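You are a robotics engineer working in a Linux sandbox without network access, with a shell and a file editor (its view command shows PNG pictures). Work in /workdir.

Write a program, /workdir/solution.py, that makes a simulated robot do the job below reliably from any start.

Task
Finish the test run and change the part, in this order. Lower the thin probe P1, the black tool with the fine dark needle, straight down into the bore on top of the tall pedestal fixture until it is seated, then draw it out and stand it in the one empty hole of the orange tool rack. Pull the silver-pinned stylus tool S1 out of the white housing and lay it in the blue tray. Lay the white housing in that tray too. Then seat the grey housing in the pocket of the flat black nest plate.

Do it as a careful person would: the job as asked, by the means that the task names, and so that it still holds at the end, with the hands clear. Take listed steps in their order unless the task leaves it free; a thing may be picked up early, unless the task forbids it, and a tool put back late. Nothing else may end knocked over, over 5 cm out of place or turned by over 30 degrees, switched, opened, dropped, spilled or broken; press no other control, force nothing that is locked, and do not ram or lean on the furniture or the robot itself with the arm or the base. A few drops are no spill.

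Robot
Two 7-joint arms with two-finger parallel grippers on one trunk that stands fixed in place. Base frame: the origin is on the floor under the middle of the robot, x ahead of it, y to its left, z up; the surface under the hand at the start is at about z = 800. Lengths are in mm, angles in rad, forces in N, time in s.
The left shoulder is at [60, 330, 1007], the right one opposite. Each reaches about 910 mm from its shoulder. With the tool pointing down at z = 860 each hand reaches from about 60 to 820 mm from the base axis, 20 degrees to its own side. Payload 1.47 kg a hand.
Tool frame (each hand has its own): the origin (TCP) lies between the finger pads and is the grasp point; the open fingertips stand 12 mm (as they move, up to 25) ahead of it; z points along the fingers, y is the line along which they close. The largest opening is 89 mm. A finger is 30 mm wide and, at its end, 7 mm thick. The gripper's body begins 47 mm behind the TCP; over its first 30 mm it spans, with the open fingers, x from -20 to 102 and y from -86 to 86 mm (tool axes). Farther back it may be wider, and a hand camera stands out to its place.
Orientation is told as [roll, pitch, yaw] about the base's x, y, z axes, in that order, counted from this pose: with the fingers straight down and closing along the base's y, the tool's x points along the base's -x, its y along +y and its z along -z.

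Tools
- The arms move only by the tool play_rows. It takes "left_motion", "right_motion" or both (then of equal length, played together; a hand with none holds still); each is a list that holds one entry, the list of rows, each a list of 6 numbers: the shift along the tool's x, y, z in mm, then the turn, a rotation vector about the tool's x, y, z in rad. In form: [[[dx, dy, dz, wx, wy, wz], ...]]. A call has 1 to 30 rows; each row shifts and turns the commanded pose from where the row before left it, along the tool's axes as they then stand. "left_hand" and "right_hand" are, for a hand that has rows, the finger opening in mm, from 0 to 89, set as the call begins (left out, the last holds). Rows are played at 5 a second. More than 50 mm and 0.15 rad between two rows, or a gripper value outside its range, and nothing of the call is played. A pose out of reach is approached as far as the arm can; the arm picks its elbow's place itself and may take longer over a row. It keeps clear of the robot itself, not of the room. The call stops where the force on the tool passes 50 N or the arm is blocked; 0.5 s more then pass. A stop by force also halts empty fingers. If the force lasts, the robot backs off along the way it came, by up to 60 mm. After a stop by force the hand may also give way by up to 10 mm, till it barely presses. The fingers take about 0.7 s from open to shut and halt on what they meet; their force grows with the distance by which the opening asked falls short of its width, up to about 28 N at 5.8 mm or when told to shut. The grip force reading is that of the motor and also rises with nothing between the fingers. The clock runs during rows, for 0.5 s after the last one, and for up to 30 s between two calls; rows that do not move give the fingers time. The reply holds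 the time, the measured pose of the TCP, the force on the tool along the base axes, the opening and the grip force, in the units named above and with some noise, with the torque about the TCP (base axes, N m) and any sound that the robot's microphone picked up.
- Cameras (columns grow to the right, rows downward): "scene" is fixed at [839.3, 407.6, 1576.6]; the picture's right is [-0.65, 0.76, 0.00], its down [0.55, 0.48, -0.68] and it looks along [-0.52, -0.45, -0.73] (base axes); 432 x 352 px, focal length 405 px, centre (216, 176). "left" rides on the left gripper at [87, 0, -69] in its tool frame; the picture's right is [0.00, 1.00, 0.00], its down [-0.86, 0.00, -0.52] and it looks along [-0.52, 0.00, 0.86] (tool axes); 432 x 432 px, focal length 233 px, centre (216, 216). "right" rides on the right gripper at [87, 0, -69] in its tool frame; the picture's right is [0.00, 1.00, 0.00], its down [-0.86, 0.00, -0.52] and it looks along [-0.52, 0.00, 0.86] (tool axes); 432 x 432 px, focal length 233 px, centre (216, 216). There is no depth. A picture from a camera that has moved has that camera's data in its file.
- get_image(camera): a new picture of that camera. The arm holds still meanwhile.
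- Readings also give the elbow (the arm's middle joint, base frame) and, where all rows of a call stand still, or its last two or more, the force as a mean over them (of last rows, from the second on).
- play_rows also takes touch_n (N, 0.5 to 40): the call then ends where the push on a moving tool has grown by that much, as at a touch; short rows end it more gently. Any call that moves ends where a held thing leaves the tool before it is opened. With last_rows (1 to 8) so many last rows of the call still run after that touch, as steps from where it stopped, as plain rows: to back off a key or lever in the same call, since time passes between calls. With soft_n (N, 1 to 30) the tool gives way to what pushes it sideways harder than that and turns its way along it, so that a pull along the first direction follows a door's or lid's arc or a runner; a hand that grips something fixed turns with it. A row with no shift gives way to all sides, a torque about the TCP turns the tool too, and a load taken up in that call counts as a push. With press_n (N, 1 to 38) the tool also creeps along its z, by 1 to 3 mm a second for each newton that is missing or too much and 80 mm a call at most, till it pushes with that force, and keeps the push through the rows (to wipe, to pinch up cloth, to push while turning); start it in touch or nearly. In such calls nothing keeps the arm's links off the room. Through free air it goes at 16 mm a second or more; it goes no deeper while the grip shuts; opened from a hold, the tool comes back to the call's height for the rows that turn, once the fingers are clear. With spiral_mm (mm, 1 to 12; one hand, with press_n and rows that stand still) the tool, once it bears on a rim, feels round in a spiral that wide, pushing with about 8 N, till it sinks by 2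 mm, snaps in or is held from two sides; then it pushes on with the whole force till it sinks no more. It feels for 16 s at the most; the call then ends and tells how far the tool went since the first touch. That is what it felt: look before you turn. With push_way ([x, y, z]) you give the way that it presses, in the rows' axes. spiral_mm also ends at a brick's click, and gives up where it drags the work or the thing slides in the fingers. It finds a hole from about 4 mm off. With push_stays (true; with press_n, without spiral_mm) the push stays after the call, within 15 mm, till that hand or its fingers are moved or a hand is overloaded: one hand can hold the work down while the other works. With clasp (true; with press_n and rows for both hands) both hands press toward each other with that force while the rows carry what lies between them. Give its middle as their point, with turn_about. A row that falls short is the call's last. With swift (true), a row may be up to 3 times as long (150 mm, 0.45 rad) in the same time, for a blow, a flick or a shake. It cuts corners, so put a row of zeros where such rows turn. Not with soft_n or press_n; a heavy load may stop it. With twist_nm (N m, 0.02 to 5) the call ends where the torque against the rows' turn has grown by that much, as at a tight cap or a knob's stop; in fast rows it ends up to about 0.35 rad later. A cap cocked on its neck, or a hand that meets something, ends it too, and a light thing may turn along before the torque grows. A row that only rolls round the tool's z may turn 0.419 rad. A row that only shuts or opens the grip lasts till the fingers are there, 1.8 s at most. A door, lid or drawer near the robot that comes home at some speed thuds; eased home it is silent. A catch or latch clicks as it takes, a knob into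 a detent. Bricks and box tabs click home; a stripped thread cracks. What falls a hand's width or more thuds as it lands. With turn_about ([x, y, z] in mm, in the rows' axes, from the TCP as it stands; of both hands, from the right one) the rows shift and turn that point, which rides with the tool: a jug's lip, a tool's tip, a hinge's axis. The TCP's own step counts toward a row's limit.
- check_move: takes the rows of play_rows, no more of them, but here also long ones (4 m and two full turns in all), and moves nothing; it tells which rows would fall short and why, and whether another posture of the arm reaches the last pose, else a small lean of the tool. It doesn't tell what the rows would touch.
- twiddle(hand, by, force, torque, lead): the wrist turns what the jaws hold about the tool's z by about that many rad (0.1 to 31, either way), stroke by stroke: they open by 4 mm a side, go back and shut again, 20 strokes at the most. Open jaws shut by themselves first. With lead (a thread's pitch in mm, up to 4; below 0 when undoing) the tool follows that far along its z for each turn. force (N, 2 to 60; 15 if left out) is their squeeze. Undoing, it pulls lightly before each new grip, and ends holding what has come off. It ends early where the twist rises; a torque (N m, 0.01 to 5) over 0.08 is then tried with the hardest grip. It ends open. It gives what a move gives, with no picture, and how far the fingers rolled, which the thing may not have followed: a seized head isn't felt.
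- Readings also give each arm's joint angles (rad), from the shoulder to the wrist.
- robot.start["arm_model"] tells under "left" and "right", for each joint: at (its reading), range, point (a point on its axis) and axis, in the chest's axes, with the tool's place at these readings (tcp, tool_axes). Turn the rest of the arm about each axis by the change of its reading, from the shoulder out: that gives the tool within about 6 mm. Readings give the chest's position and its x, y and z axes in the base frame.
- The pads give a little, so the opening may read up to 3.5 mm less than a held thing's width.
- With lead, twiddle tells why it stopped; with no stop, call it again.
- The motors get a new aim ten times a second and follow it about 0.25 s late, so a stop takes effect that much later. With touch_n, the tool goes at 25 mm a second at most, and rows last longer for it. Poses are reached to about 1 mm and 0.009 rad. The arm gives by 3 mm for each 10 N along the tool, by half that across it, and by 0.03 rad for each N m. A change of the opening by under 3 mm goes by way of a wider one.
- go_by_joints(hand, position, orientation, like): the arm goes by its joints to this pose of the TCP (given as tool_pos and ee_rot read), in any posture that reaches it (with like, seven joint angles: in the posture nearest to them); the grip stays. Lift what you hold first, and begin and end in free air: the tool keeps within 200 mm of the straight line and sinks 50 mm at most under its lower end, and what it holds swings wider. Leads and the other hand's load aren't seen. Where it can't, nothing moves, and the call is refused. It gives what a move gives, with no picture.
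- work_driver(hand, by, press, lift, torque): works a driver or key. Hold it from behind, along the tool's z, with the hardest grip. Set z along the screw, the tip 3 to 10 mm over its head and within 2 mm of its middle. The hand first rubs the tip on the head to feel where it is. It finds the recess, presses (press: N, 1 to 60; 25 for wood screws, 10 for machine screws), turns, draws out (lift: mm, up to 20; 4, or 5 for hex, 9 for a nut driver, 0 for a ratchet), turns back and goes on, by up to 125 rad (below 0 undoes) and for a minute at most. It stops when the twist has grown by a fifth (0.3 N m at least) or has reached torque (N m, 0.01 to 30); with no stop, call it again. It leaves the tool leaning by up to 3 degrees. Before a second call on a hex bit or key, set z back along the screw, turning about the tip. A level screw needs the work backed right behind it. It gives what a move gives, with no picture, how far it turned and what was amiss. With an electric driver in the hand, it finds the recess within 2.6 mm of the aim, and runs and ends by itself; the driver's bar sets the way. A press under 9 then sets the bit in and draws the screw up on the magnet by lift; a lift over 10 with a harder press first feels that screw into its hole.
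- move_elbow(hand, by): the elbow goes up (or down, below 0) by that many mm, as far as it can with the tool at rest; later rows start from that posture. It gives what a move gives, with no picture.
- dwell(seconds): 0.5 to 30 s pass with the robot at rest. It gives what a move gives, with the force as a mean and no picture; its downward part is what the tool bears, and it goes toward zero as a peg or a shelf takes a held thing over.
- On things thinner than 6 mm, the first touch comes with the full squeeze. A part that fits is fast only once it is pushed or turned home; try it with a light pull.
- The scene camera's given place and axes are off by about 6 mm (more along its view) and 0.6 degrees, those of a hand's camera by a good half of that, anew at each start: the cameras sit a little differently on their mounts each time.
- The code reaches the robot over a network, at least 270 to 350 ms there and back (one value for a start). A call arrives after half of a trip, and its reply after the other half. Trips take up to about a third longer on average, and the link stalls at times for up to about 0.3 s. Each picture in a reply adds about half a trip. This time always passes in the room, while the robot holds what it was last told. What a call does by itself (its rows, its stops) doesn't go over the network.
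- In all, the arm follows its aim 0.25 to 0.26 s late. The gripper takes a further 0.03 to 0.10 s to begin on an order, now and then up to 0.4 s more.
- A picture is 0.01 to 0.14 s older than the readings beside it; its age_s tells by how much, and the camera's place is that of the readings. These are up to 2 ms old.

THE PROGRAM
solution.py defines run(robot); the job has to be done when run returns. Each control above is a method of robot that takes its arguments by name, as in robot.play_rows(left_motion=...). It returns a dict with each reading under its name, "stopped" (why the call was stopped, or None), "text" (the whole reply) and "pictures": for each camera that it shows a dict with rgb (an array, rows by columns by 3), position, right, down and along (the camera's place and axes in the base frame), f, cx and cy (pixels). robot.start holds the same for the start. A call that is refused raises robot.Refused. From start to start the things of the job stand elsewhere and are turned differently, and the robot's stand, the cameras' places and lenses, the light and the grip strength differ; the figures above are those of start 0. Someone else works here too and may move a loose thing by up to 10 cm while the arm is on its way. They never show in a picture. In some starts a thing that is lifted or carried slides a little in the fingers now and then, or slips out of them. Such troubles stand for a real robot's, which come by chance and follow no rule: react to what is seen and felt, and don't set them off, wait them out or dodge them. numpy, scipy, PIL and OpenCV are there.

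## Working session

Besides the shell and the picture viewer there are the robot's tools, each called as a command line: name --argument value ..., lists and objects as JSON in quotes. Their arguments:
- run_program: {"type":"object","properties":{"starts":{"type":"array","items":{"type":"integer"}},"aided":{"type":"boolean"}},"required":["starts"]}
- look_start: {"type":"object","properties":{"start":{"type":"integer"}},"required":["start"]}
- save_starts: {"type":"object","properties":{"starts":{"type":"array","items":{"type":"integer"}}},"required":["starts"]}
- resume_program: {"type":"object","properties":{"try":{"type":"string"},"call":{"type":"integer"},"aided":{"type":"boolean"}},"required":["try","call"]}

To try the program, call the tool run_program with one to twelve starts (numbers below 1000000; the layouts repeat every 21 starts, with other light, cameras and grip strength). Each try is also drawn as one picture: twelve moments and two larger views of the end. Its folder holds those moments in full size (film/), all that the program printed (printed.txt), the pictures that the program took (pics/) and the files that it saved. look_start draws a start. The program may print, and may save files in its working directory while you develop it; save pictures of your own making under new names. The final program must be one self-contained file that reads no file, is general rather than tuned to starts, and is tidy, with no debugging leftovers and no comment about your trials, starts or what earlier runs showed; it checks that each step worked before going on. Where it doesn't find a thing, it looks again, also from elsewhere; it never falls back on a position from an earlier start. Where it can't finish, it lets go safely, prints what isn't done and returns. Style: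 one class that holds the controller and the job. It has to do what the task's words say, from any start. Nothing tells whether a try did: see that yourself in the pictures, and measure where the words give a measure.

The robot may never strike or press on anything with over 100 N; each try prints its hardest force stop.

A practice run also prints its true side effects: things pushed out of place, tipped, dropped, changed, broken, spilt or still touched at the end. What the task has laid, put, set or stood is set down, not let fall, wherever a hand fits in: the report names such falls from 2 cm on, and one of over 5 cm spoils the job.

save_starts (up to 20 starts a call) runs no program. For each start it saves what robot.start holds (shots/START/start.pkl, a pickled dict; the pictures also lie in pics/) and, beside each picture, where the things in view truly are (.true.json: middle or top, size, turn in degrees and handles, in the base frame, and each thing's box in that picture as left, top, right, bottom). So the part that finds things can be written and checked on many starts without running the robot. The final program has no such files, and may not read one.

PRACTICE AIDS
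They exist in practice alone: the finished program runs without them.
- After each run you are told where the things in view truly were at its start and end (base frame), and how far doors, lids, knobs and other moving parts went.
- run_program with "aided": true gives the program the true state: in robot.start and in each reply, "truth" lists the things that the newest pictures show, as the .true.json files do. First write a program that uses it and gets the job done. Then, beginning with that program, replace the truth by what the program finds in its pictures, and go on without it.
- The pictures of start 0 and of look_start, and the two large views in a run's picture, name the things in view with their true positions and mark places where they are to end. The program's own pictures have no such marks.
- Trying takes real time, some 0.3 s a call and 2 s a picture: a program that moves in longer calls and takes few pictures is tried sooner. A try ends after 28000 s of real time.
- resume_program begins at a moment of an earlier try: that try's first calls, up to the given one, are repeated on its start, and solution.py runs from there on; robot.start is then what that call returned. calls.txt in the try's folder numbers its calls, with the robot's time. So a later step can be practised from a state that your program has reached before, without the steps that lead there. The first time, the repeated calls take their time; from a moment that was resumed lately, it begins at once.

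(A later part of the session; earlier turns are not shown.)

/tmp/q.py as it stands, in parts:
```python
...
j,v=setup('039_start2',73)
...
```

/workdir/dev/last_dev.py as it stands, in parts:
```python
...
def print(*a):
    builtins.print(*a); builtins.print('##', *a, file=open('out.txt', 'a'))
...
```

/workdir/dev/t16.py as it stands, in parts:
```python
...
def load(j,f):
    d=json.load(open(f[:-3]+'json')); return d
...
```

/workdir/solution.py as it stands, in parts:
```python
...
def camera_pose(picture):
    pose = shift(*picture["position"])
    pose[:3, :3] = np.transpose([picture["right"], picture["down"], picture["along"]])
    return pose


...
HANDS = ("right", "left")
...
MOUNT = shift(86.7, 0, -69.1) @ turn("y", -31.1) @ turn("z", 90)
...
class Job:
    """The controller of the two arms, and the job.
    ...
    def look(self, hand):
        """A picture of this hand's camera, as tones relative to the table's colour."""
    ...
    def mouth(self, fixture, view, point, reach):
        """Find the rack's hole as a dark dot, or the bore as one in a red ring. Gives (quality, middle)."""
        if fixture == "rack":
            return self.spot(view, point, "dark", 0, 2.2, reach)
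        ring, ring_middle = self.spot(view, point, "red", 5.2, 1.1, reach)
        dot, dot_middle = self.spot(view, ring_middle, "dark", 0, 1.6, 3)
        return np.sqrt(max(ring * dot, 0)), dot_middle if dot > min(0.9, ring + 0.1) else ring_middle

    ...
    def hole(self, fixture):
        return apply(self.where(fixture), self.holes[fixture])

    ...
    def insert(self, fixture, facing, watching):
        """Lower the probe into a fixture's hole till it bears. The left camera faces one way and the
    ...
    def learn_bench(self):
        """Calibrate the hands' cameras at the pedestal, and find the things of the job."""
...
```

run_program --starts '[250,251,252,253,254,255,256,257,258,259,260,261]'

```text
start 250: the program ran to its end; ended at 496 s after 279 calls; force stops 0; side effects: none; picture: runs/052_start250/film.png
truly, at the start (base frame, mm): thin probe tool middle [647.0, -33.0, 810.0], turned -164.0 degrees; pedestal fixture bore top [697.0, 41.0, 850.0], turned -90.0 degrees; left tool rack hole top [450.0, 204.0, 804.0], turned -90.0 degrees; stylus tool middle [739.0, -144.0, 843.0], turned -84.0 degrees; blue parts tray top [450.0, -230.0, 803.0], turned -90.0 degrees; reader housing middle [734.0, -128.0, 814.0], turned -90.0 degrees; reader housing middle [255.0, -213.0, 807.0], turned -158.0 degrees; nest plate pocket top [734.0, -128.0, 807.0], turned -90.0 degrees; stylus tool middle [450.0, 96.0, 838.0], turned -90.0 degrees; thick probe tool middle [450.0, 149.0, 837.0], turned -90.0 degrees; tool rack middle [450.0, 150.0, 820.0], turned -90.0 degrees; parts tray middle [450.0, -230.0, 807.0], turned -90.0 degrees; pedestal fixture middle [697.0, 41.0, 841.0], turned -90.0 degrees
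truly, at the end (base frame, mm): thin probe tool middle [450.0, 204.0, 837.0], turned -45.0 degrees; pedestal fixture bore top [696.0, 41.0, 850.0], turned -90.0 degrees; left tool rack hole top [450.0, 204.0, 804.0], turned -90.0 degrees; stylus tool middle [450.0, -274.0, 814.0], turned 180.0 degrees; blue parts tray top [450.0, -230.0, 803.0], turned -90.0 degrees; reader housing middle [450.0, -193.0, 811.0], turned -90.0 degrees; reader housing middle [735.0, -128.0, 814.0], turned -90.0 degrees; nest plate pocket top [734.0, -128.0, 807.0], turned -90.0 degrees; memory card middle [318.0, -640.0, 820.0], turned -90.0 degrees; memory card middle [290.0, -640.0, 820.0], turned -90.0 degrees; memory card middle [262.0, -640.0, 820.0], turned -90.0 degrees; card stand middle [290.0, -640.0, 807.0], turned -90.0 degrees; parts tray middle [450.0, -230.0, 807.0], turned -90.0 degrees; thick probe tool middle [450.0, 149.0, 837.0], turned -90.0 degrees; hex peg middle [460.0, 715.0, 834.0], turned -90.0 degrees; tool rack middle [450.0, 150.0, 820.0], turned -90.0 degrees
truly, parts that move: slotted core turns from 0 (shut) to 90 (open) degrees: 0 at the start, 0 to 0 on the way, 0 at the end
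The job is done.

start 251: the program ran to its end; ended at 499 s after 280 calls; force stops 0; side effects: none; picture: runs/052_start251/film.png
truly, at the start (base frame, mm): thin probe tool middle [597.0, -33.0, 810.0], turned -164.0 degrees; pedestal fixture bore top [647.0, 41.0, 850.0], turned -90.0 degrees; left tool rack hole top [400.0, 204.0, 804.0], turned -90.0 degrees; stylus tool middle [689.0, -144.0, 843.0], turned -84.0 degrees; blue parts tray top [400.0, -230.0, 803.0], turned -90.0 degrees; reader housing middle [684.0, -128.0, 814.0], turned -90.0 degrees; reader housing middle [428.0, -90.0, 807.0], turned -161.0 degrees; nest plate pocket top [684.0, -128.0, 807.0], turned -90.0 degrees; stylus tool middle [400.0, 96.0, 838.0], turned -90.0 degrees; thick probe tool middle [400.0, 149.0, 837.0], turned -90.0 degrees; tool rack middle [400.0, 150.0, 820.0], turned -90.0 degrees; parts tray middle [400.0, -230.0, 807.0], turned -90.0 degrees; pedestal fixture middle [647.0, 41.0, 841.0], turned -90.0 degrees; key tool middle [700.0, 244.0, 850.0], turned -90.0 degrees
truly, at the end (base frame, mm): thin probe tool middle [401.0, 203.0, 837.0], turned -45.0 degrees; pedestal fixture bore top [646.0, 41.0, 850.0], turned -90.0 degrees; left tool rack hole top [400.0, 204.0, 804.0], turned -90.0 degrees; stylus tool middle [401.0, -273.0, 814.0], turned -180.0 degrees; blue parts tray top [400.0, -230.0, 803.0], turned -90.0 degrees; reader housing middle [399.0, -193.0, 811.0], turned -90.0 degrees; reader housing middle [685.0, -128.0, 814.0], turned -90.0 degrees; nest plate pocket top [685.0, -128.0, 807.0], turned -90.0 degrees; memory card middle [268.0, -640.0, 820.0], turned -90.0 degrees; parts tray middle [400.0, -230.0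, 807.0], turned -90.0 degrees; memory card middle [240.0, -640.0, 820.0], turned -90.0 degrees; memory card middle [212.0, -640.0, 820.0], turned -90.0 degrees; card stand middle [240.0, -640.0, 807.0], turned -90.0 degrees; thick probe tool middle [400.0, 149.0, 837.0], turned -90.0 degrees; hex peg middle [410.0, 715.0, 834.0], turned -90.0 degrees; check weight middle [260.0, 710.0, 835.0], turned -90.0 degrees
truly, parts that move: slotted core turns from 0 (shut) to 90 (open) degrees: 0 at the start, 0 to 0 on the way, 0 at the end
The job is done.

start 252: the program ran to its end; ended at 609 s after 350 calls; force stops 0; side effects: none; picture: runs/052_start252/film.png
truly, at the start (base frame, mm): thin probe tool middle [597.0, 17.0, 810.0], turned -164.0 degrees; pedestal fixture bore top [647.0, 91.0, 850.0], turned -90.0 degrees; left tool rack hole top [400.0, 254.0, 804.0], turned -90.0 degrees; stylus tool middle [689.0, -94.0, 843.0], turned -84.0 degrees; blue parts tray top [400.0, -180.0, 803.0], turned -90.0 degrees; reader housing middle [684.0, -77.0, 814.0], turned -90.0 degrees; reader housing middle [299.0, 135.0, 807.0], turned 172.0 degrees; nest plate pocket top [684.0, -77.0, 807.0], turned -90.0 degrees; thick probe tool middle [400.0, 199.0, 837.0], turned -90.0 degrees; stylus tool middle [400.0, 146.0, 838.0], turned -90.0 degrees; tool rack middle [400.0, 200.0, 820.0], turned -90.0 degrees; parts tray middle [400.0, -180.0, 807.0], turned -90.0 degrees; pedestal fixture middle [647.0, 91.0, 841.0], turned -90.0 degrees; key tool middle [700.0, 294.0, 850.0], turned -90.0 degrees; rotary fixture middle [700.0, 284.0, 820.0], turned -90.0 degrees
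truly, at the end (base frame, mm): thin probe tool middle [401.0, 254.0, 837.0], turned -45.0 degrees; pedestal fixture bore top [647.0, 91.0, 850.0], turned -90.0 degrees; left tool rack hole top [400.0, 254.0, 804.0], turned -90.0 degrees; stylus tool middle [402.0, -221.0, 814.0], turned 179.0 degrees; blue parts tray top [400.0, -180.0, 803.0], turned -90.0 degrees; reader housing middle [401.0, -141.0, 811.0], turned -90.0 degrees; reader housing middle [684.0, -78.0, 814.0], turned -90.0 degrees; nest plate pocket top [684.0, -77.0, 807.0], turned -90.0 degrees; memory card middle [268.0, -590.0, 820.0], turned -90.0 degrees; memory card middle [240.0, -590.0, 820.0], turned -90.0 degrees; thick probe tool middle [400.0, 199.0, 837.0], turned -90.0 degrees; memory card middle [212.0, -590.0, 820.0], turned -90.0 degrees; card stand middle [240.0, -590.0, 807.0], turned -90.0 degrees; tool rack middle [400.0, 200.0, 820.0], turned -90.0 degrees; stylus tool middle [400.0, 146.0, 838.0], turned -90.0 degrees; first block dowel pin middle [290.0, -700.0, 825.0], slid to 0.0 (shut 0.0, open 12.0)
truly, parts that move: slotted core turns from 0 (shut) to 90 (open) degrees: 0 at the start, 0 to 0 on the way, 0 at the end; scale power key slides from 0 (shut) to 1 (open) mm: -0 at the start, -0 to -0 on the way, -0 at the end; first block dowel pin slides from 0 (shut) to 12 (open) mm: 0 at the start, 0 to 0 on the way, 0 at the end
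While seating probe P1 in the pedestal's bore: the probe is not in the right hand
While seating the grey housing in the nest plate: the grey housing slipped out of the fingers
The job is done.

start 253: the program ran to its end; ended at 494 s after 274 calls; force stops 0; side effects: none; picture: runs/052_start253/film.png
truly, at the start (base frame, mm): thin probe tool middle [647.0, 17.0, 810.0], turned -164.0 degrees; pedestal fixture bore top [697.0, 91.0, 850.0], turned -90.0 degrees; left tool rack hole top [450.0, 254.0, 804.0], turned -90.0 degrees; stylus tool middle [739.0, -94.0, 843.0], turned -84.0 degrees; blue parts tray top [450.0, -180.0, 803.0], turned -90.0 degrees; reader housing middle [734.0, -77.0, 814.0], turned -90.0 degrees; reader housing middle [350.0, 183.0, 807.0], turned -148.0 degrees; nest plate pocket top [734.0, -77.0, 807.0], turned -90.0 degrees; stylus tool middle [450.0, 146.0, 838.0], turned -90.0 degrees; thick probe tool middle [450.0, 199.0, 837.0], turned -90.0 degrees; parts tray middle [450.0, -180.0, 807.0], turned -90.0 degrees; tool rack middle [450.0, 200.0, 820.0], turned -90.0 degrees
truly, at the end (base frame, mm): thin probe tool middle [451.0, 254.0, 837.0], turned -45.0 degrees; pedestal fixture bore top [697.0, 91.0, 850.0], turned -90.0 degrees; left tool rack hole top [450.0, 254.0, 804.0], turned -90.0 degrees; stylus tool middle [450.0, -224.0, 814.0], turned 179.0 degrees; blue parts tray top [450.0, -180.0, 803.0], turned -90.0 degrees; reader housing middle [449.0, -142.0, 811.0], turned -90.0 degrees; reader housing middle [734.0, -78.0, 814.0], turned -91.0 degrees; nest plate pocket top [734.0, -78.0, 807.0], turned -90.0 degrees; memory card middle [318.0, -590.0, 820.0], turned -90.0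 degrees; memory card middle [290.0, -590.0, 820.0], turned -90.0 degrees; memory card middle [262.0, -590.0, 820.0], turned -90.0 degrees; card stand middle [290.0, -590.0, 807.0], turned -90.0 degrees; thick probe tool middle [450.0, 199.0, 837.0], turned -90.0 degrees; tool rack middle [450.0, 200.0, 820.0], turned -90.0 degrees; first block dowel pin middle [340.0, -700.0, 825.0], slid to 0.0 (shut 0.0, open 12.0); stylus tool middle [450.0, 146.0, 838.0], turned -90.0 degrees
truly, parts that move: slotted core turns from 0 (shut) to 90 (open) degrees: 0 at the start, 0 to 0 on the way, 0 at the end; scale power key slides from 0 (shut) to 1 (open) mm: -0 at the start, -0 to -0 on the way, -0 at the end; first block dowel pin slides from 0 (shut) to 12 (open) mm: 0 at the start, 0 to 0 on the way, 0 at the end
The job is done.

start 254: the program ran to its end; ended at 670 s after 380 calls; force stops 0; side effects: none; picture: runs/052_start254/film.png
truly, at the start (base frame, mm): thin probe tool middle [647.0, 67.0, 810.0], turned -164.0 degrees; pedestal fixture bore top [697.0, 141.0, 850.0], turned -90.0 degrees; left tool rack hole top [450.0, 304.0, 804.0], turned -90.0 degrees; stylus tool middle [739.0, -44.0, 843.0], turned -84.0 degrees; blue parts tray top [450.0, -130.0, 803.0], turned -90.0 degrees; reader housing middle [734.0, -28.0, 814.0], turned -90.0 degrees; reader housing middle [254.0, 164.0, 807.0], turned 134.0 degrees; nest plate pocket top [734.0, -28.0, 807.0], turned -90.0 degrees; stylus tool middle [450.0, 196.0, 838.0], turned -90.0 degrees; thick probe tool middle [450.0, 249.0, 837.0], turned -90.0 degrees; tool rack middle [450.0, 250.0, 820.0], turned -90.0 degrees; parts tray middle [450.0, -130.0, 807.0],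 turned -90.0 degrees
truly, at the end (base frame, mm): thin probe tool middle [450.0, 304.0, 837.0], turned 135.0 degrees; pedestal fixture bore top [697.0, 141.0, 850.0], turned -90.0 degrees; left tool rack hole top [450.0, 304.0, 804.0], turned -90.0 degrees; stylus tool middle [450.0, -174.0, 814.0], turned 180.0 degrees; blue parts tray top [450.0, -130.0, 803.0], turned -90.0 degrees; reader housing middle [450.0, -94.0, 811.0], turned -91.0 degrees; reader housing middle [735.0, -27.0, 814.0], turned 90.0 degrees; nest plate pocket top [734.0, -27.0, 807.0], turned -90.0 degrees; memory card middle [318.0, -540.0, 820.0], turned -90.0 degrees; memory card middle [290.0, -540.0, 820.0], turned -90.0 degrees; memory card middle [262.0, -540.0, 820.0], turned -90.0 degrees; card stand middle [290.0, -540.0, 807.0], turned -90.0 degrees; thick probe tool middle [450.0, 249.0, 837.0], turned -90.0 degrees; tool rack middle [450.0, 250.0, 820.0], turned -90.0 degrees; first block dowel pin middle [340.0, -650.0, 825.0], slid to 0.0 (shut 0.0, open 12.0); stylus tool middle [450.0, 196.0, 838.0], turned -90.0 degrees
truly, parts that move: slotted core turns from 0 (shut) to 90 (open) degrees: 0 at the start, 0 to 0 on the way, 0 at the end; first block dowel pin slides from 0 (shut) to 12 (open) mm: 0 at the start, 0 to 0 on the way, 0 at the end
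While seating probe P1 in the pedestal's bore: the probe slipped out of the fingers
While seating probe P1 in the pedestal's bore: the probe slipped out of the fingers
While laying the white housing in the tray: the white housing slipped out of the fingers
While seating the grey housing in the nest plate: the grey housing slipped out of the fingers
The job is done.

start 255: the program ran to its end; ended at 491 s after 273 calls; force stops 0; side effects: none; picture: runs/052_start255/film.png
truly, at the start (base frame, mm): thin probe tool middle [647.0, 17.0, 810.0], turned -164.0 degrees; pedestal fixture bore top [697.0, 91.0, 850.0], turned -90.0 degrees; left tool rack hole top [450.0, 254.0, 804.0], turned -90.0 degrees; stylus tool middle [739.0, -94.0, 843.0], turned -84.0 degrees; blue parts tray top [450.0, -180.0, 803.0], turned -90.0 degrees; reader housing middle [734.0, -78.0, 814.0], turned -90.0 degrees; reader housing middle [352.0, -53.0, 807.0], turned -114.0 degrees; nest plate pocket top [734.0, -78.0, 807.0], turned -90.0 degrees; stylus tool middle [450.0, 146.0, 838.0], turned -90.0 degrees; thick probe tool middle [450.0, 199.0, 837.0], turned -90.0 degrees; tool rack middle [450.0, 200.0, 820.0], turned -90.0 degrees; parts tray middle [450.0, -180.0, 807.0], turned -90.0 degrees; pedestal fixture middle [697.0, 91.0, 841.0], turned -90.0 degrees; key tool middle [750.0, 294.0, 850.0], turned -90.0 degrees; rotary fixture middle [750.0, 284.0, 820.0], turned -90.0 degrees; memory card middle [318.0, -590.0, 820.0], turned -90.0 degrees
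truly, at the end (base frame, mm): thin probe tool middle [450.0, 254.0, 837.0], turned -45.0 degrees; pedestal fixture bore top [697.0, 92.0, 850.0], turned -90.0 degrees; left tool rack hole top [450.0, 254.0, 804.0], turned -90.0 degrees; stylus tool middle [451.0, -223.0, 814.0], turned -179.0 degrees; blue parts tray top [450.0, -178.0, 803.0], turned -90.0 degrees; reader housing middle [450.0, -140.0, 811.0], turned -91.0 degrees; reader housing middle [735.0, -77.0, 814.0], turned -90.0 degrees; nest plate pocket top [734.0, -77.0, 807.0], turned -90.0 degrees; memory card middle [318.0, -590.0, 820.0], turned -90.0 degrees; memory card middle [290.0, -590.0, 820.0], turned -90.0 degrees; memory card middle [262.0, -590.0, 820.0], turned -90.0 degrees; card stand middle [290.0, -590.0, 807.0], turned -90.0 degrees; thick probe tool middle [450.0, 199.0, 837.0], turned -90.0 degrees; tool rack middle [450.0, 200.0, 820.0], turned -90.0 degrees; first block dowel pin middle [340.0, -700.0, 825.0], slid to 0.0 (shut 0.0, open 12.0); stylus tool middle [450.0, 146.0, 838.0], turned -90.0 degrees
truly, parts that move: slotted core turns from 0 (shut) to 90 (open) degrees: 0 at the start, 0 to 0 on the way, 0 at the end; first block dowel pin slides from 0 (shut) to 12 (open) mm: 0 at the start, 0 to 0 on the way, 0 at the end
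The job is done.

start 256: the program ran to its end; ended at 598 s after 326 calls; force stops 0; side effects: none; picture: runs/052_start256/film.png
truly, at the start (base frame, mm): thin probe tool middle [597.0, -33.0, 810.0], turned -164.0 degrees; pedestal fixture bore top [647.0, 41.0, 850.0], turned -90.0 degrees; left tool rack hole top [400.0, 204.0, 804.0], turned -90.0 degrees; stylus tool middle [689.0, -144.0, 843.0], turned -84.0 degrees; blue parts tray top [400.0, -230.0, 803.0], turned -90.0 degrees; reader housing middle [684.0, -127.0, 814.0], turned -90.0 degrees; reader housing middle [261.0, 45.0, 807.0], turned -135.0 degrees; nest plate pocket top [684.0, -127.0, 807.0], turned -90.0 degrees; stylus tool middle [400.0, 96.0, 838.0], turned -90.0 degrees; thick probe tool middle [400.0, 149.0, 837.0], turned -90.0 degrees; tool rack middle [400.0, 150.0, 820.0], turned -90.0 degrees; parts tray middle [400.0, -230.0, 807.0], turned -90.0 degrees; pedestal fixture middle [647.0, 41.0, 841.0], turned -90.0 degrees; key tool middle [700.0, 244.0, 850.0], turned -90.0 degrees
truly, at the end (base frame, mm): thin probe tool middle [400.0, 203.0, 837.0], turned 135.0 degrees; pedestal fixture bore top [647.0, 41.0, 850.0], turned -90.0 degrees; left tool rack hole top [399.0, 203.0, 804.0], turned -90.0 degrees; stylus tool middle [401.0, -270.0, 814.0], turned -178.0 degrees; blue parts tray top [400.0, -230.0, 803.0], turned -90.0 degrees; reader housing middle [399.0, -192.0, 811.0], turned -90.0 degrees; reader housing middle [684.0, -128.0, 814.0], turned -90.0 degrees; nest plate pocket top [684.0, -128.0, 807.0], turned -90.0 degrees; memory card middle [268.0, -640.0, 820.0], turned -90.0 degrees; parts tray middle [400.0, -230.0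, 807.0], turned -90.0 degrees; memory card middle [240.0, -640.0, 820.0], turned -90.0 degrees; memory card middle [212.0, -640.0, 820.0], turned -90.0 degrees; card stand middle [240.0, -640.0, 807.0], turned -90.0 degrees; thick probe tool middle [400.0, 149.0, 837.0], turned -90.0 degrees; hex peg middle [410.0, 715.0, 834.0], turned -90.0 degrees; check weight middle [260.0, 710.0, 835.0], turned -90.0 degrees
truly, parts that move: slotted core turns from 0 (shut) to 90 (open) degrees: 0 at the start, 0 to 0 on the way, 0 at the end; scale power key slides from 0 (shut) to 1 (open) mm: -0 at the start, -0 to -0 on the way, -0 at the end
While standing P1 in the rack: the probe slipped out of the fingers
The job is done.

start 257: the program ran to its end; ended at 521 s after 288 calls; force stops 0; side effects: none; picture: runs/052_start257/film.png
truly, at the start (base frame, mm): thin probe tool middle [647.0, -33.0, 810.0], turned -164.0 degrees; pedestal fixture bore top [697.0, 41.0, 850.0], turned -90.0 degrees; left tool rack hole top [450.0, 204.0, 804.0], turned -90.0 degrees; stylus tool middle [739.0, -144.0, 843.0], turned -84.0 degrees; blue parts tray top [450.0, -230.0, 803.0], turned -90.0 degrees; reader housing middle [734.0, -127.0, 814.0], turned -90.0 degrees; reader housing middle [259.0, -182.0, 807.0], turned 9.0 degrees; nest plate pocket top [734.0, -127.0, 807.0], turned -90.0 degrees; thick probe tool middle [450.0, 149.0, 837.0], turned -90.0 degrees; stylus tool middle [450.0, 96.0, 838.0], turned -90.0 degrees; tool rack middle [450.0, 150.0, 820.0], turned -90.0 degrees; parts tray middle [450.0, -230.0, 807.0], turned -90.0 degrees
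truly, at the end (base frame, mm): thin probe tool middle [451.0, 204.0, 837.0], turned -45.0 degrees; pedestal fixture bore top [698.0, 41.0, 850.0], turned -90.0 degrees; left tool rack hole top [450.0, 204.0, 804.0], turned -90.0 degrees; stylus tool middle [450.0, -274.0, 814.0], turned 179.0 degrees; blue parts tray top [450.0, -230.0, 803.0], turned -90.0 degrees; reader housing middle [450.0, -192.0, 811.0], turned -90.0 degrees; reader housing middle [735.0, -127.0, 814.0], turned 91.0 degrees; nest plate pocket top [734.0, -127.0, 807.0], turned -89.0 degrees; memory card middle [318.0, -640.0, 820.0], turned -90.0 degrees; memory card middle [290.0, -640.0, 820.0], turned -90.0 degrees; memory card middle [262.0, -640.0, 820.0], turned -90.0 degrees; card stand middle [290.0, -640.0, 807.0], turned -90.0 degrees; parts tray middle [450.0, -230.0, 807.0], turned -90.0 degrees; thick probe tool middle [450.0, 149.0, 837.0], turned -90.0 degrees; check weight middle [310.0, 710.0, 835.0], turned -90.0 degrees; hex peg middle [460.0, 715.0, 834.0], turned -90.0 degrees
truly, parts that move: slotted core turns from 0 (shut) to 90 (open) degrees: 0 at the start, 0 to 0 on the way, 0 at the end
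While standing P1 in the rack: the rack's hole is not seen
The job is done.

start 258: the program ran to its end; ended at 750 s after 434 calls; force stops 0; side effects: none; picture: runs/052_start258/film.png
truly, at the start (base frame, mm): thin probe tool middle [597.0, 17.0, 810.0], turned -164.0 degrees; pedestal fixture bore top [647.0, 91.0, 850.0], turned -90.0 degrees; left tool rack hole top [400.0, 254.0, 804.0], turned -90.0 degrees; stylus tool middle [689.0, -94.0, 843.0], turned -84.0 degrees; blue parts tray top [400.0, -180.0, 803.0], turned -90.0 degrees; reader housing middle [684.0, -78.0, 814.0], turned -90.0 degrees; reader housing middle [265.0, 218.0, 807.0], turned 46.0 degrees; nest plate pocket top [684.0, -78.0, 807.0], turned -90.0 degrees; stylus tool middle [400.0, 146.0, 838.0], turned -90.0 degrees; thick probe tool middle [400.0, 199.0, 837.0], turned -90.0 degrees; parts tray middle [400.0, -180.0, 807.0], turned -90.0 degrees; tool rack middle [400.0, 200.0, 820.0], turned -90.0 degrees; nest plate middle [684.0, -78.0, 805.0], turned -90.0 degrees; pedestal fixture middle [647.0, 91.0, 841.0], turned -90.0 degrees; key tool middle [700.0, 294.0, 850.0], turned -90.0 degrees
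truly, at the end (base frame, mm): thin probe tool middle [400.0, 254.0, 837.0], turned -45.0 degrees; pedestal fixture bore top [646.0, 91.0, 850.0], turned -90.0 degrees; left tool rack hole top [400.0, 254.0, 804.0], turned -90.0 degrees; stylus tool middle [401.0, -219.0, 814.0], turned 179.0 degrees; blue parts tray top [400.0, -180.0, 803.0], turned -90.0 degrees; reader housing middle [399.0, -143.0, 811.0], turned -90.0 degrees; reader housing middle [680.0, -78.0, 814.0], turned 90.0 degrees; nest plate pocket top [681.0, -78.0, 807.0], turned -90.0 degrees; memory card middle [268.0, -590.0, 820.0], turned -90.0 degrees; memory card middle [240.0, -590.0, 820.0], turned -90.0 degrees; thick probe tool middle [400.0, 199.0, 837.0], turned -90.0 degrees; memory card middle [212.0, -590.0, 820.0], turned -90.0 degrees; card stand middle [240.0, -590.0, 807.0], turned -90.0 degrees; tool rack middle [400.0, 200.0, 820.0], turned -90.0 degrees; stylus tool middle [400.0, 146.0, 838.0], turned -90.0 degrees; first block dowel pin middle [290.0, -700.0, 825.0], slid to 0.0 (shut 0.0, open 12.0)
truly, parts that move: slotted core turns from 0 (shut) to 90 (open) degrees: 0 at the start, 0 to 0 on the way, 0 at the end; first block dowel pin slides from 0 (shut) to 12 (open) mm: 0 at the start, 0 to 0 on the way, 0 at the end
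While seating probe P1 in the pedestal's bore: the probe is not in the right hand
While seating probe P1 in the pedestal's bore: the probe slipped out of the fingers
While seating probe P1 in the pedestal's bore: the probe slipped out of the fingers
The job is done.

start 259: the program ran to its end; ended at 504 s after 276 calls; force stops 0; side effects: none; picture: runs/052_start259/film.png
truly, at the start (base frame, mm): thin probe tool middle [597.0, -33.0, 810.0], turned -164.0 degrees; pedestal fixture bore top [647.0, 41.0, 850.0], turned -90.0 degrees; left tool rack hole top [400.0, 204.0, 804.0], turned -90.0 degrees; stylus tool middle [689.0, -144.0, 843.0], turned -84.0 degrees; blue parts tray top [400.0, -230.0, 803.0], turned -90.0 degrees; reader housing middle [684.0, -128.0, 814.0], turned -90.0 degrees; reader housing middle [219.0, 82.0, 807.0], turned 7.0 degrees; nest plate pocket top [684.0, -128.0, 807.0], turned -90.0 degrees; stylus tool middle [400.0, 96.0, 838.0], turned -90.0 degrees; thick probe tool middle [400.0, 149.0, 837.0], turned -90.0 degrees; tool rack middle [400.0, 150.0, 820.0], turned -90.0 degrees; parts tray middle [400.0, -230.0, 807.0], turned -90.0 degrees; pedestal fixture middle [647.0, 41.0, 841.0], turned -90.0 degrees; key tool middle [700.0, 244.0, 850.0], turned -90.0 degrees; nest plate middle [684.0, -128.0, 805.0], turned -90.0 degrees
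truly, at the end (base frame, mm): thin probe tool middle [399.0, 205.0, 837.0], turned -46.0 degrees; pedestal fixture bore top [646.0, 41.0, 850.0], turned -90.0 degrees; left tool rack hole top [400.0, 204.0, 804.0], turned -90.0 degrees; stylus tool middle [400.0, -274.0, 814.0], turned 180.0 degrees; blue parts tray top [400.0, -230.0, 803.0], turned -90.0 degrees; reader housing middle [399.0, -192.0, 811.0], turned -90.0 degrees; reader housing middle [685.0, -127.0, 814.0], turned 90.0 degrees; nest plate pocket top [684.0, -127.0, 807.0], turned -90.0 degrees; memory card middle [268.0, -640.0, 820.0], turned -90.0 degrees; parts tray middle [400.0, -230.0, 807.0], turned -90.0 degrees; memory card middle [240.0, -640.0, 820.0], turned -90.0 degrees; memory card middle [212.0, -640.0, 820.0], turned -90.0 degrees; card stand middle [240.0, -640.0, 807.0], turned -90.0 degrees; thick probe tool middle [400.0, 149.0, 837.0], turned -90.0 degrees; hex peg middle [410.0, 715.0, 834.0], turned -90.0 degrees; check weight middle [260.0, 710.0, 835.0], turned -90.0 degrees
truly, parts that move: slotted core turns from 0 (shut) to 90 (open) degrees: 0 at the start, 0 to 0 on the way, 0 at the end
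The job is done.

start 260: the program ran to its end; ended at 535 s after 306 calls; force stops 0; side effects: none; picture: runs/052_start260/film.png
truly, at the start (base frame, mm): thin probe tool middle [597.0, 67.0, 810.0], turned -164.0 degrees; pedestal fixture bore top [647.0, 141.0, 850.0], turned -90.0 degrees; left tool rack hole top [400.0, 304.0, 804.0], turned -90.0 degrees; stylus tool middle [689.0, -44.0, 843.0], turned -84.0 degrees; blue parts tray top [400.0, -130.0, 803.0], turned -90.0 degrees; reader housing middle [684.0, -28.0, 814.0], turned -90.0 degrees; reader housing middle [421.0, 61.0, 807.0], turned -154.0 degrees; nest plate pocket top [684.0, -28.0, 807.0], turned -90.0 degrees; stylus tool middle [400.0, 196.0, 838.0], turned -90.0 degrees; thick probe tool middle [400.0, 249.0, 837.0], turned -90.0 degrees; parts tray middle [400.0, -130.0, 807.0], turned -90.0 degrees; tool rack middle [400.0, 250.0, 820.0], turned -90.0 degrees; pedestal fixture middle [647.0, 141.0, 841.0], turned -90.0 degrees
truly, at the end (base frame, mm): thin probe tool middle [400.0, 304.0, 837.0], turned -45.0 degrees; pedestal fixture bore top [647.0, 141.0, 850.0], turned -90.0 degrees; left tool rack hole top [400.0, 304.0, 804.0], turned -90.0 degrees; stylus tool middle [400.0, -175.0, 814.0], turned -179.0 degrees; blue parts tray top [399.0, -130.0, 803.0], turned -90.0 degrees; reader housing middle [399.0, -94.0, 811.0], turned -90.0 degrees; reader housing middle [684.0, -27.0, 814.0], turned -89.0 degrees; nest plate pocket top [684.0, -28.0, 807.0], turned -90.0 degrees; memory card middle [268.0, -540.0, 820.0], turned -90.0 degrees; thick probe tool middle [400.0, 249.0, 837.0], turned -90.0 degrees; memory card middle [240.0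, -540.0, 820.0], turned -90.0 degrees; memory card middle [212.0, -540.0, 820.0], turned -90.0 degrees; card stand middle [240.0, -540.0, 807.0], turned -90.0 degrees; tool rack middle [400.0, 250.0, 820.0], turned -90.0 degrees; stylus tool middle [400.0, 196.0, 838.0], turned -90.0 degrees; first block dowel pin middle [290.0, -650.0, 825.0], slid to 0.0 (shut 0.0, open 12.0)
truly, parts that move: slotted core turns from 0 (shut) to 90 (open) degrees: 0 at the start, 0 to 0 on the way, 0 at the end; first block dowel pin slides from 0 (shut) to 12 (open) mm: 0 at the start, 0 to 0 on the way, 0 at the end
While seating the grey housing in the nest plate: the grey housing is not in the right hand
The job is done.

start 261: the program ran to its end; ended at 718 s after 415 calls; force stops 0; side effects: none; picture: runs/052_start261/film.png
truly, at the start (base frame, mm): thin probe tool middle [597.0, 17.0, 810.0], turned -164.0 degrees; pedestal fixture bore top [647.0, 91.0, 850.0], turned -90.0 degrees; left tool rack hole top [400.0, 254.0, 804.0], turned -90.0 degrees; stylus tool middle [689.0, -94.0, 843.0], turned -84.0 degrees; blue parts tray top [400.0, -180.0, 803.0], turned -90.0 degrees; reader housing middle [684.0, -78.0, 814.0], turned -90.0 degrees; reader housing middle [416.0, -22.0, 807.0], turned 87.0 degrees; nest plate pocket top [684.0, -78.0, 807.0], turned -90.0 degrees; parts tray middle [400.0, -180.0, 807.0], turned -90.0 degrees; stylus tool middle [400.0, 146.0, 838.0], turned -90.0 degrees; thick probe tool middle [400.0, 199.0, 837.0], turned -90.0 degrees; tool rack middle [400.0, 200.0, 820.0], turned -90.0 degrees; nest plate middle [684.0, -78.0, 805.0], turned -90.0 degrees
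truly, at the end (base frame, mm): thin probe tool middle [401.0, 254.0, 837.0], turned 135.0 degrees; pedestal fixture bore top [647.0, 92.0, 850.0], turned -90.0 degrees; left tool rack hole top [400.0, 255.0, 804.0], turned -90.0 degrees; stylus tool middle [400.0, -222.0, 814.0], turned 180.0 degrees; blue parts tray top [400.0, -180.0, 803.0], turned -90.0 degrees; reader housing middle [400.0, -142.0, 811.0], turned -89.0 degrees; reader housing middle [680.0, -78.0, 814.0], turned 90.0 degrees; nest plate pocket top [681.0, -78.0, 807.0], turned -90.0 degrees; memory card middle [268.0, -590.0, 820.0], turned -90.0 degrees; memory card middle [240.0, -590.0, 820.0], turned -90.0 degrees; thick probe tool middle [400.0, 200.0, 837.0], turned -90.0 degrees; memory card middle [212.0, -590.0, 820.0], turned -90.0 degrees; card stand middle [240.0, -590.0, 807.0], turned -90.0 degrees; tool rack middle [400.0, 201.0, 820.0], turned -90.0 degrees; stylus tool middle [400.0, 147.0, 838.0], turned -90.0 degrees; first block dowel pin middle [290.0, -700.0, 825.0], slid to 0.0 (shut 0.0, open 12.0)
truly, parts that move: slotted core turns from 0 (shut) to 90 (open) degrees: 0 at the start, 0 to 0 on the way, 0 at the end; first block dowel pin slides from 0 (shut) to 12 (open) mm: 0 at the start, 0 to 0 on the way, 0 at the end
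While seating probe P1 in the pedestal's bore: the probe is not in the right hand
While seating probe P1 in the pedestal's bore: the probe slipped out of the fingers
While seating probe P1 in the pedestal's bore: the probe slipped out of the fingers
While laying stylus S1 in the tray: the stylus slipped out of the fingers
The job is done.
```

```bash
cd /workdir && cat dev/pv.py; ls runs/052_start257/pics | grep png | tr '\n' ' '; grep -n get_image runs/052_start257/calls.txt | cut -d: -f2 | cut -d' ' -f1,2 | tr '\n' ';'
```

```text
from rv import *
run=sys.argv[1]; fs=sorted(glob.glob(f'/workdir/runs/{run}/pics/*.png'))[3:]
sheet([lab(cv2.resize(cv2.imread(fs[int(n)])[...,::-1],None,fx=.72,fy=.72,interpolation=cv2.INTER_AREA),n+' '+os.path.basename(fs[int(n)])) for n in sys.argv[2].split(',')],4)
000_left.png 000_right.png 000_scene.png 006_right.png 010_right.png 016_left.png 021_left.png 025_left.png 030_left.png 035_left.png 040_left.png 045_left.png 050_left.png 058_right.png 063_right.png 068_right.png 073_right.png 078_right.png 083_right.png 088_right.png 095_right.png 135_left.png 139_left.png 140_right.png 143_left.png 144_right.png 164_left.png 168_left.png 169_right.png 171_left.png 172_right.png 180_left.png 183_left.png 184_right.png 187_left.png 188_right.png 203_right.png 212_right.png 228_right.png 244_right.png 249_right.png 262_right.png 277_right.png 281_right.png 287_right.png 299_right.png 316_right.png 328_right.png 5 8.4;8 14.9;13 23.7;16 30.2;19 35.8;23 42.7;27 48.2;31 54.2;35 60.2;39 65.6;45 78.3;49 85.2;53 90.6;57 96.8;61 102.8;65 108.1;69 117.7;74 142.2;108 203.2;112 208.9;113 209.4;115 213.1;116 213.7;134 250.3;137 257.9;138 258.5;140 261.9;141 262.4;148 272.4;151 280.1;152 280.7;154 284.1;155 284.7;169 310.1;177 325.7;192 350.1;206 376.4;211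 384.6;223 404.9;237 427.8;241 435.2;246 442.4;258 463.9;273 491.7;285 513.1;
```

View /workdir/runs/052_start257/film.png

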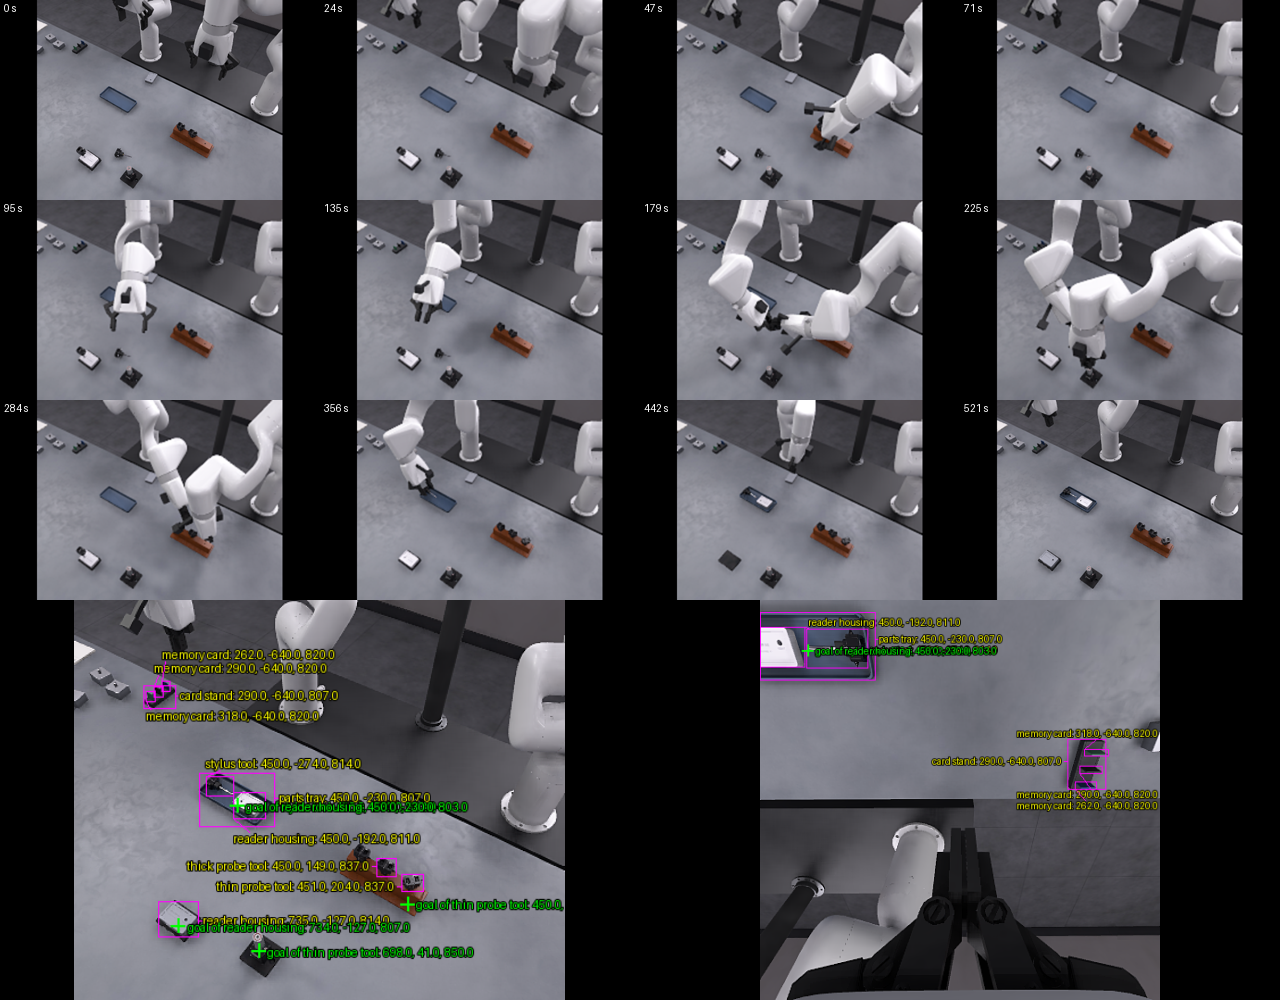

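```bash
cd /workdir && python - <<'EOF'
import cv2, numpy as np, json
d='runs/052_start257/pics/'
ims=[]
for n in ['168_left','169_right','171_left','172_right','183_left','184_right','187_left','188_right']:
    im=cv2.imread(d+n+'.png'); j=json.load(open(d+n+'.json'))
    if not ims: print(j)
    R=np.array([j['right'],j['down'],j['along']]) if 'right' in j else None
    p=R@(np.array([450,204,840.])-np.array(j['position'])); u,v=(j['f']*p[:2]/p[2]+[j['cx'],j['cy']]).astype(int)
    c=cv2.resize(im[v-45:v+35,u-40:u+40],None,fx=4,fy=4,interpolation=cv2.INTER_CUBIC)
    cv2.putText(c,n,(4,16),0,.5,(0,255,255),1); ims.append(c)
cv2.imwrite('dev/v.png',np.vstack([np.hstack(ims[:4]),np.hstack(ims[4:])]))
EOF
```

```text
{'position': [517.8, 133.0, 990.1], 'right': [-0.7039, -0.7103, -0.0044], 'down': [-0.5223, 0.5133, 0.6809], 'along': [-0.4814, 0.4816, -0.7322], 'f': 232.9, 'cx': 216.0, 'cy': 216.0, 'age_s': 0.024}
```

View /workdir/dev/v.png

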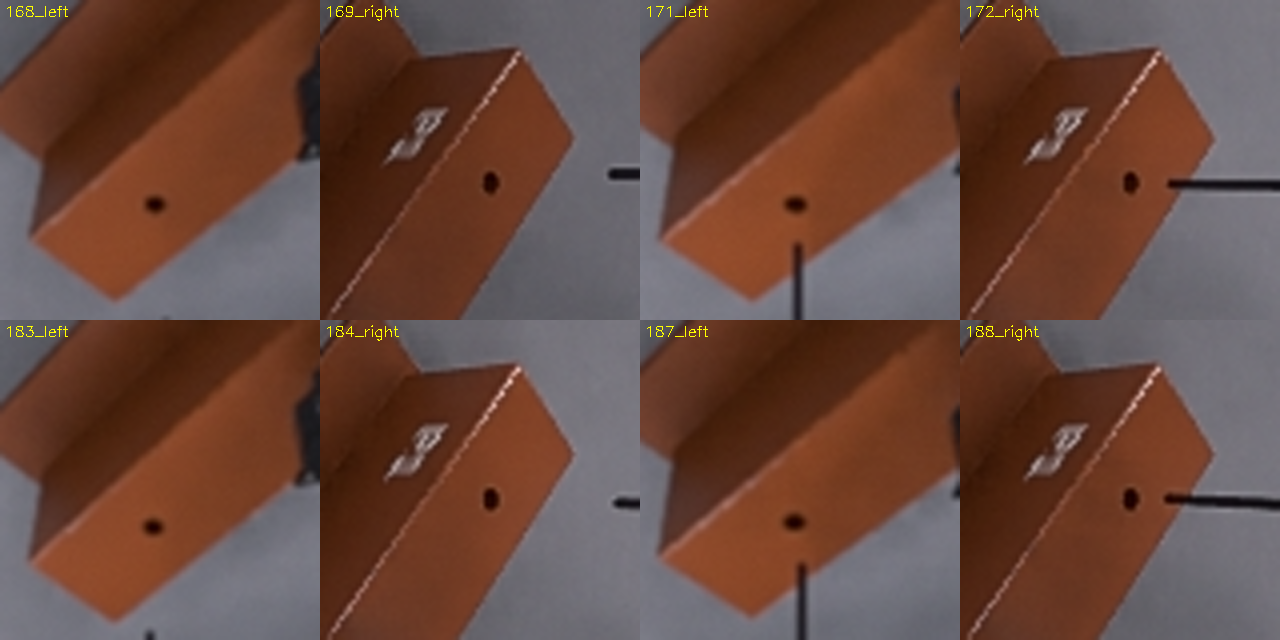

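```bash
cd /workdir && cat > dev/t31.py <<'EOF'
import sys; sys.path.insert(0,'/workdir')
import cv2, numpy as np, json
from solution import *
d='/workdir/runs/052_start257/pics/'
job=Job.__new__(Job)
for n in ['168_left','169_right','171_left','172_right','183_left','184_right','187_left','188_right']:
    im=cv2.imread(d+n+'.png')[...,::-1]; j=json.load(open(d+n+'.json'))
    v=SimpleNamespace(pose=camera_pose(j),focal=j['f'],centre=np.array([j['cx'],j['cy']])-.5)
    c=im.astype(np.float32)+4; c/=np.median(c[:250].reshape(-1,3),0); v.tones={'dark':1-c.max(2)}
    q,m=job.mouth('rack',v,np.array([450,204,840.]),4)
    print(n,round(q,2),m.round(1),[ (round(a,2),b.round(1)[:2].tolist()) for a,b in [job.mouth('rack',v,m,r) for r in (6,8,10)]], j['age_s'])
EOF
python dev/t31.py
```

```text
168_left 0.88 [446.8 208.  840. ] [(0.97, [446.8, 208.8]), (0.97, [446.8, 208.8]), (0.97, [446.8, 208.8])] 0.024
169_right 0.97 [451.4 205.6 840. ] [(0.97, [451.4, 205.6]), (0.97, [451.4, 205.6]), (0.97, [451.4, 205.6])] 0.055
171_left 0.93 [447.4 208.  840. ] [(0.95, [447.4, 208.4]), (0.95, [447.4, 208.4]), (0.95, [447.4, 208.4])] 0.033
172_right 0.96 [451.4 205.6 840. ] [(0.96, [451.4, 205.6]), (0.96, [451.4, 205.6]), (0.96, [451.4, 205.6])] 0.031
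183_left 0.83 [447.2 208.  840. ] [(0.97, [447.2, 209.0]), (0.97, [447.2, 209.0]), (0.97, [447.2, 209.0])] 0.034
184_right 0.97 [451.4 206.  840. ] [(0.97, [451.4, 206.0]), (0.97, [451.4, 206.0]), (0.97, [451.4, 206.0])] 0.042
187_left 0.93 [447.6 208.  840. ] [(0.96, [447.6, 208.4]), (0.96, [447.6, 208.4]), (0.96, [447.6, 208.4])] 0.046
188_right 0.97 [451.4 206.  840. ] [(0.97, [451.4, 206.0]), (0.97, [451.4, 206.0]), (0.97, [451.4, 206.0])] 0.054
```

save_starts --starts '[257]'

```text
shots/257: start.pkl, pics/000_scene.true.json, pics/000_right.true.json, pics/000_left.true.json
```

```bash
cd /workdir && cat > dev/t32.py <<'EOF'
import sys; sys.path.insert(0,'/workdir')
import cv2, numpy as np, json, pickle, glob
import solution
from solution import *
np.set_printoptions(suppress=True, precision=2, linewidth=200)
d='/workdir/runs/052_start257/pics/'
fs=sorted(glob.glob(d+'*.png'))[3:]
st=pickle.load(open('/workdir/shots/257/start.pkl','rb'))
class R:
    start=st; i=0
    def get_image(s,camera):
        f=fs[s.i]; s.i+=1; assert camera in f,(camera,f)
        j=json.load(open(f[:-3]+'json')); j['rgb']=cv2.imread(f)[...,::-1]
        job._t[camera]=job.camera_offset[camera]@camera_pose(j)@inv(MOUNT)
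        return {'pictures':{camera:j}}
r=R(); job=Job(r); job._t={}
print({h:job.camera_offset[h][:3,3] for h in HANDS})
job.tool=lambda h: job._t[h]; job.travel=lambda *a,**k: None
ls=solution.least_squares
def ls2(f,x,**k):
    o=ls(f,x,**k)
    if len(x)==10: print('cal',o.x,'res',o.fun)
    return o
solution.least_squares=ls2
job.learn_bench()
print(r.i,{k:v[:3,3] for k,v in job.things.items()})
for n in ['139_left','143_left','168_left','171_left','183_left','187_left']:
    r.i=fs.index(d+n+'.png'); vs=[job.look('left'),job.look('right')]
    fx='rack' if n>'160' else 'pedestal'
    o=[job.mouth(fx,v,job.hole(fx),6) for v in vs]
    print(n,o,norm(o[0][1]-o[1][1]), [job.mouth(fx,v,o[0][1],6) for v in vs][1])
EOF
python dev/t32.py
```

```text
{'right': array([-0.12, -0.65, -1.03]), 'left': array([-2.14, -0.42,  4.14])}
cal [695.34  41.14 884.04   1.38  -3.06  -3.77   0.15  -0.16   0.42  -3.52] res [-0.01 -1.44 -0.55  0.32 -0.47  0.33  1.14  1.65  0.45  0.47 -0.55 -1.36  4.07  0.46 -1.02 -1.26  0.44 -0.45  1.2  -1.76]
cal [696.5   41.49 881.64  -2.63  -0.56   1.27   0.14   0.49   0.1    1.19] res [ 0.04 -0.4   0.11  0.26  0.6  -0.14 -0.34  0.07 -0.29 -0.43 -0.12  0.57 -0.71 -0.88 -0.19  0.42  0.39  1.39  0.3   0.6 ]
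17 {'pedestal': array([696.5 ,  41.49, 800.  ]), 'white housing': array([ 729.9 , -126.96,  807.  ]), 'stylus': array([ 739.02, -143.8 ,  866.5 ]), 'nest': array([ 729.9 , -126.96,  800.  ]), 'rack tools': array([446.17, 149.82, 800.  ]), 'rack': array([446.17, 149.82, 800.  ]), 'tray': array([ 448.74, -228.48,  800.  ]), 'key fixture': array([753.86, 235.81, 800.  ]), 'grey housing': array([ 259.25, -181.77,  800.  ]), 'probe': array([652.74, -56.5 , 810.  ])}
139_left [(np.float64(0.8705115373120822), array([696.5 ,  41.69, 882.  ])), (np.float64(0.8836368859835911), array([696.5 ,  41.09, 882.  ]))] 0.6000000000000014 (np.float64(0.8836368859835911), array([696.5 ,  41.09, 882.  ]))
143_left [(np.float64(0.8712146671286033), array([696.9 ,  41.89, 882.  ])), (np.float64(0.894854395857685), array([696.5 ,  41.29, 882.  ]))] 0.7211102550927864 (np.float64(0.894854395857685), array([696.5 ,  41.29, 882.  ]))
168_left [(0.9797420501708984, array([446.43, 205.42, 840.  ])), (0.9680690169334412, array([449.83, 203.82, 840.  ]))] 3.7576588456111644 (0.9680690169334412, array([449.83, 203.82, 840.  ]))
171_left [(0.9664682745933533, array([446.03, 205.82, 840.  ])), (0.9577239155769348, array([449.63, 203.82, 840.  ]))] 4.11825205639482 (0.9577239155769348, array([449.63, 203.82, 840.  ]))
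183_left [(0.9794284105300903, array([446.63, 205.62, 840.  ])), (0.9688870906829834, array([449.63, 204.22, 840.  ]))] 3.310589071449372 (0.9688870310783386, array([449.63, 204.22, 840.  ]))
187_left [(0.9702948927879333, array([446.23, 206.02, 840.  ])), (0.967089831829071, array([449.83, 204.02, 840.  ]))] 4.11825205639482 (0.9670899510383606, array([449.83, 204.02, 840.  ]))
```

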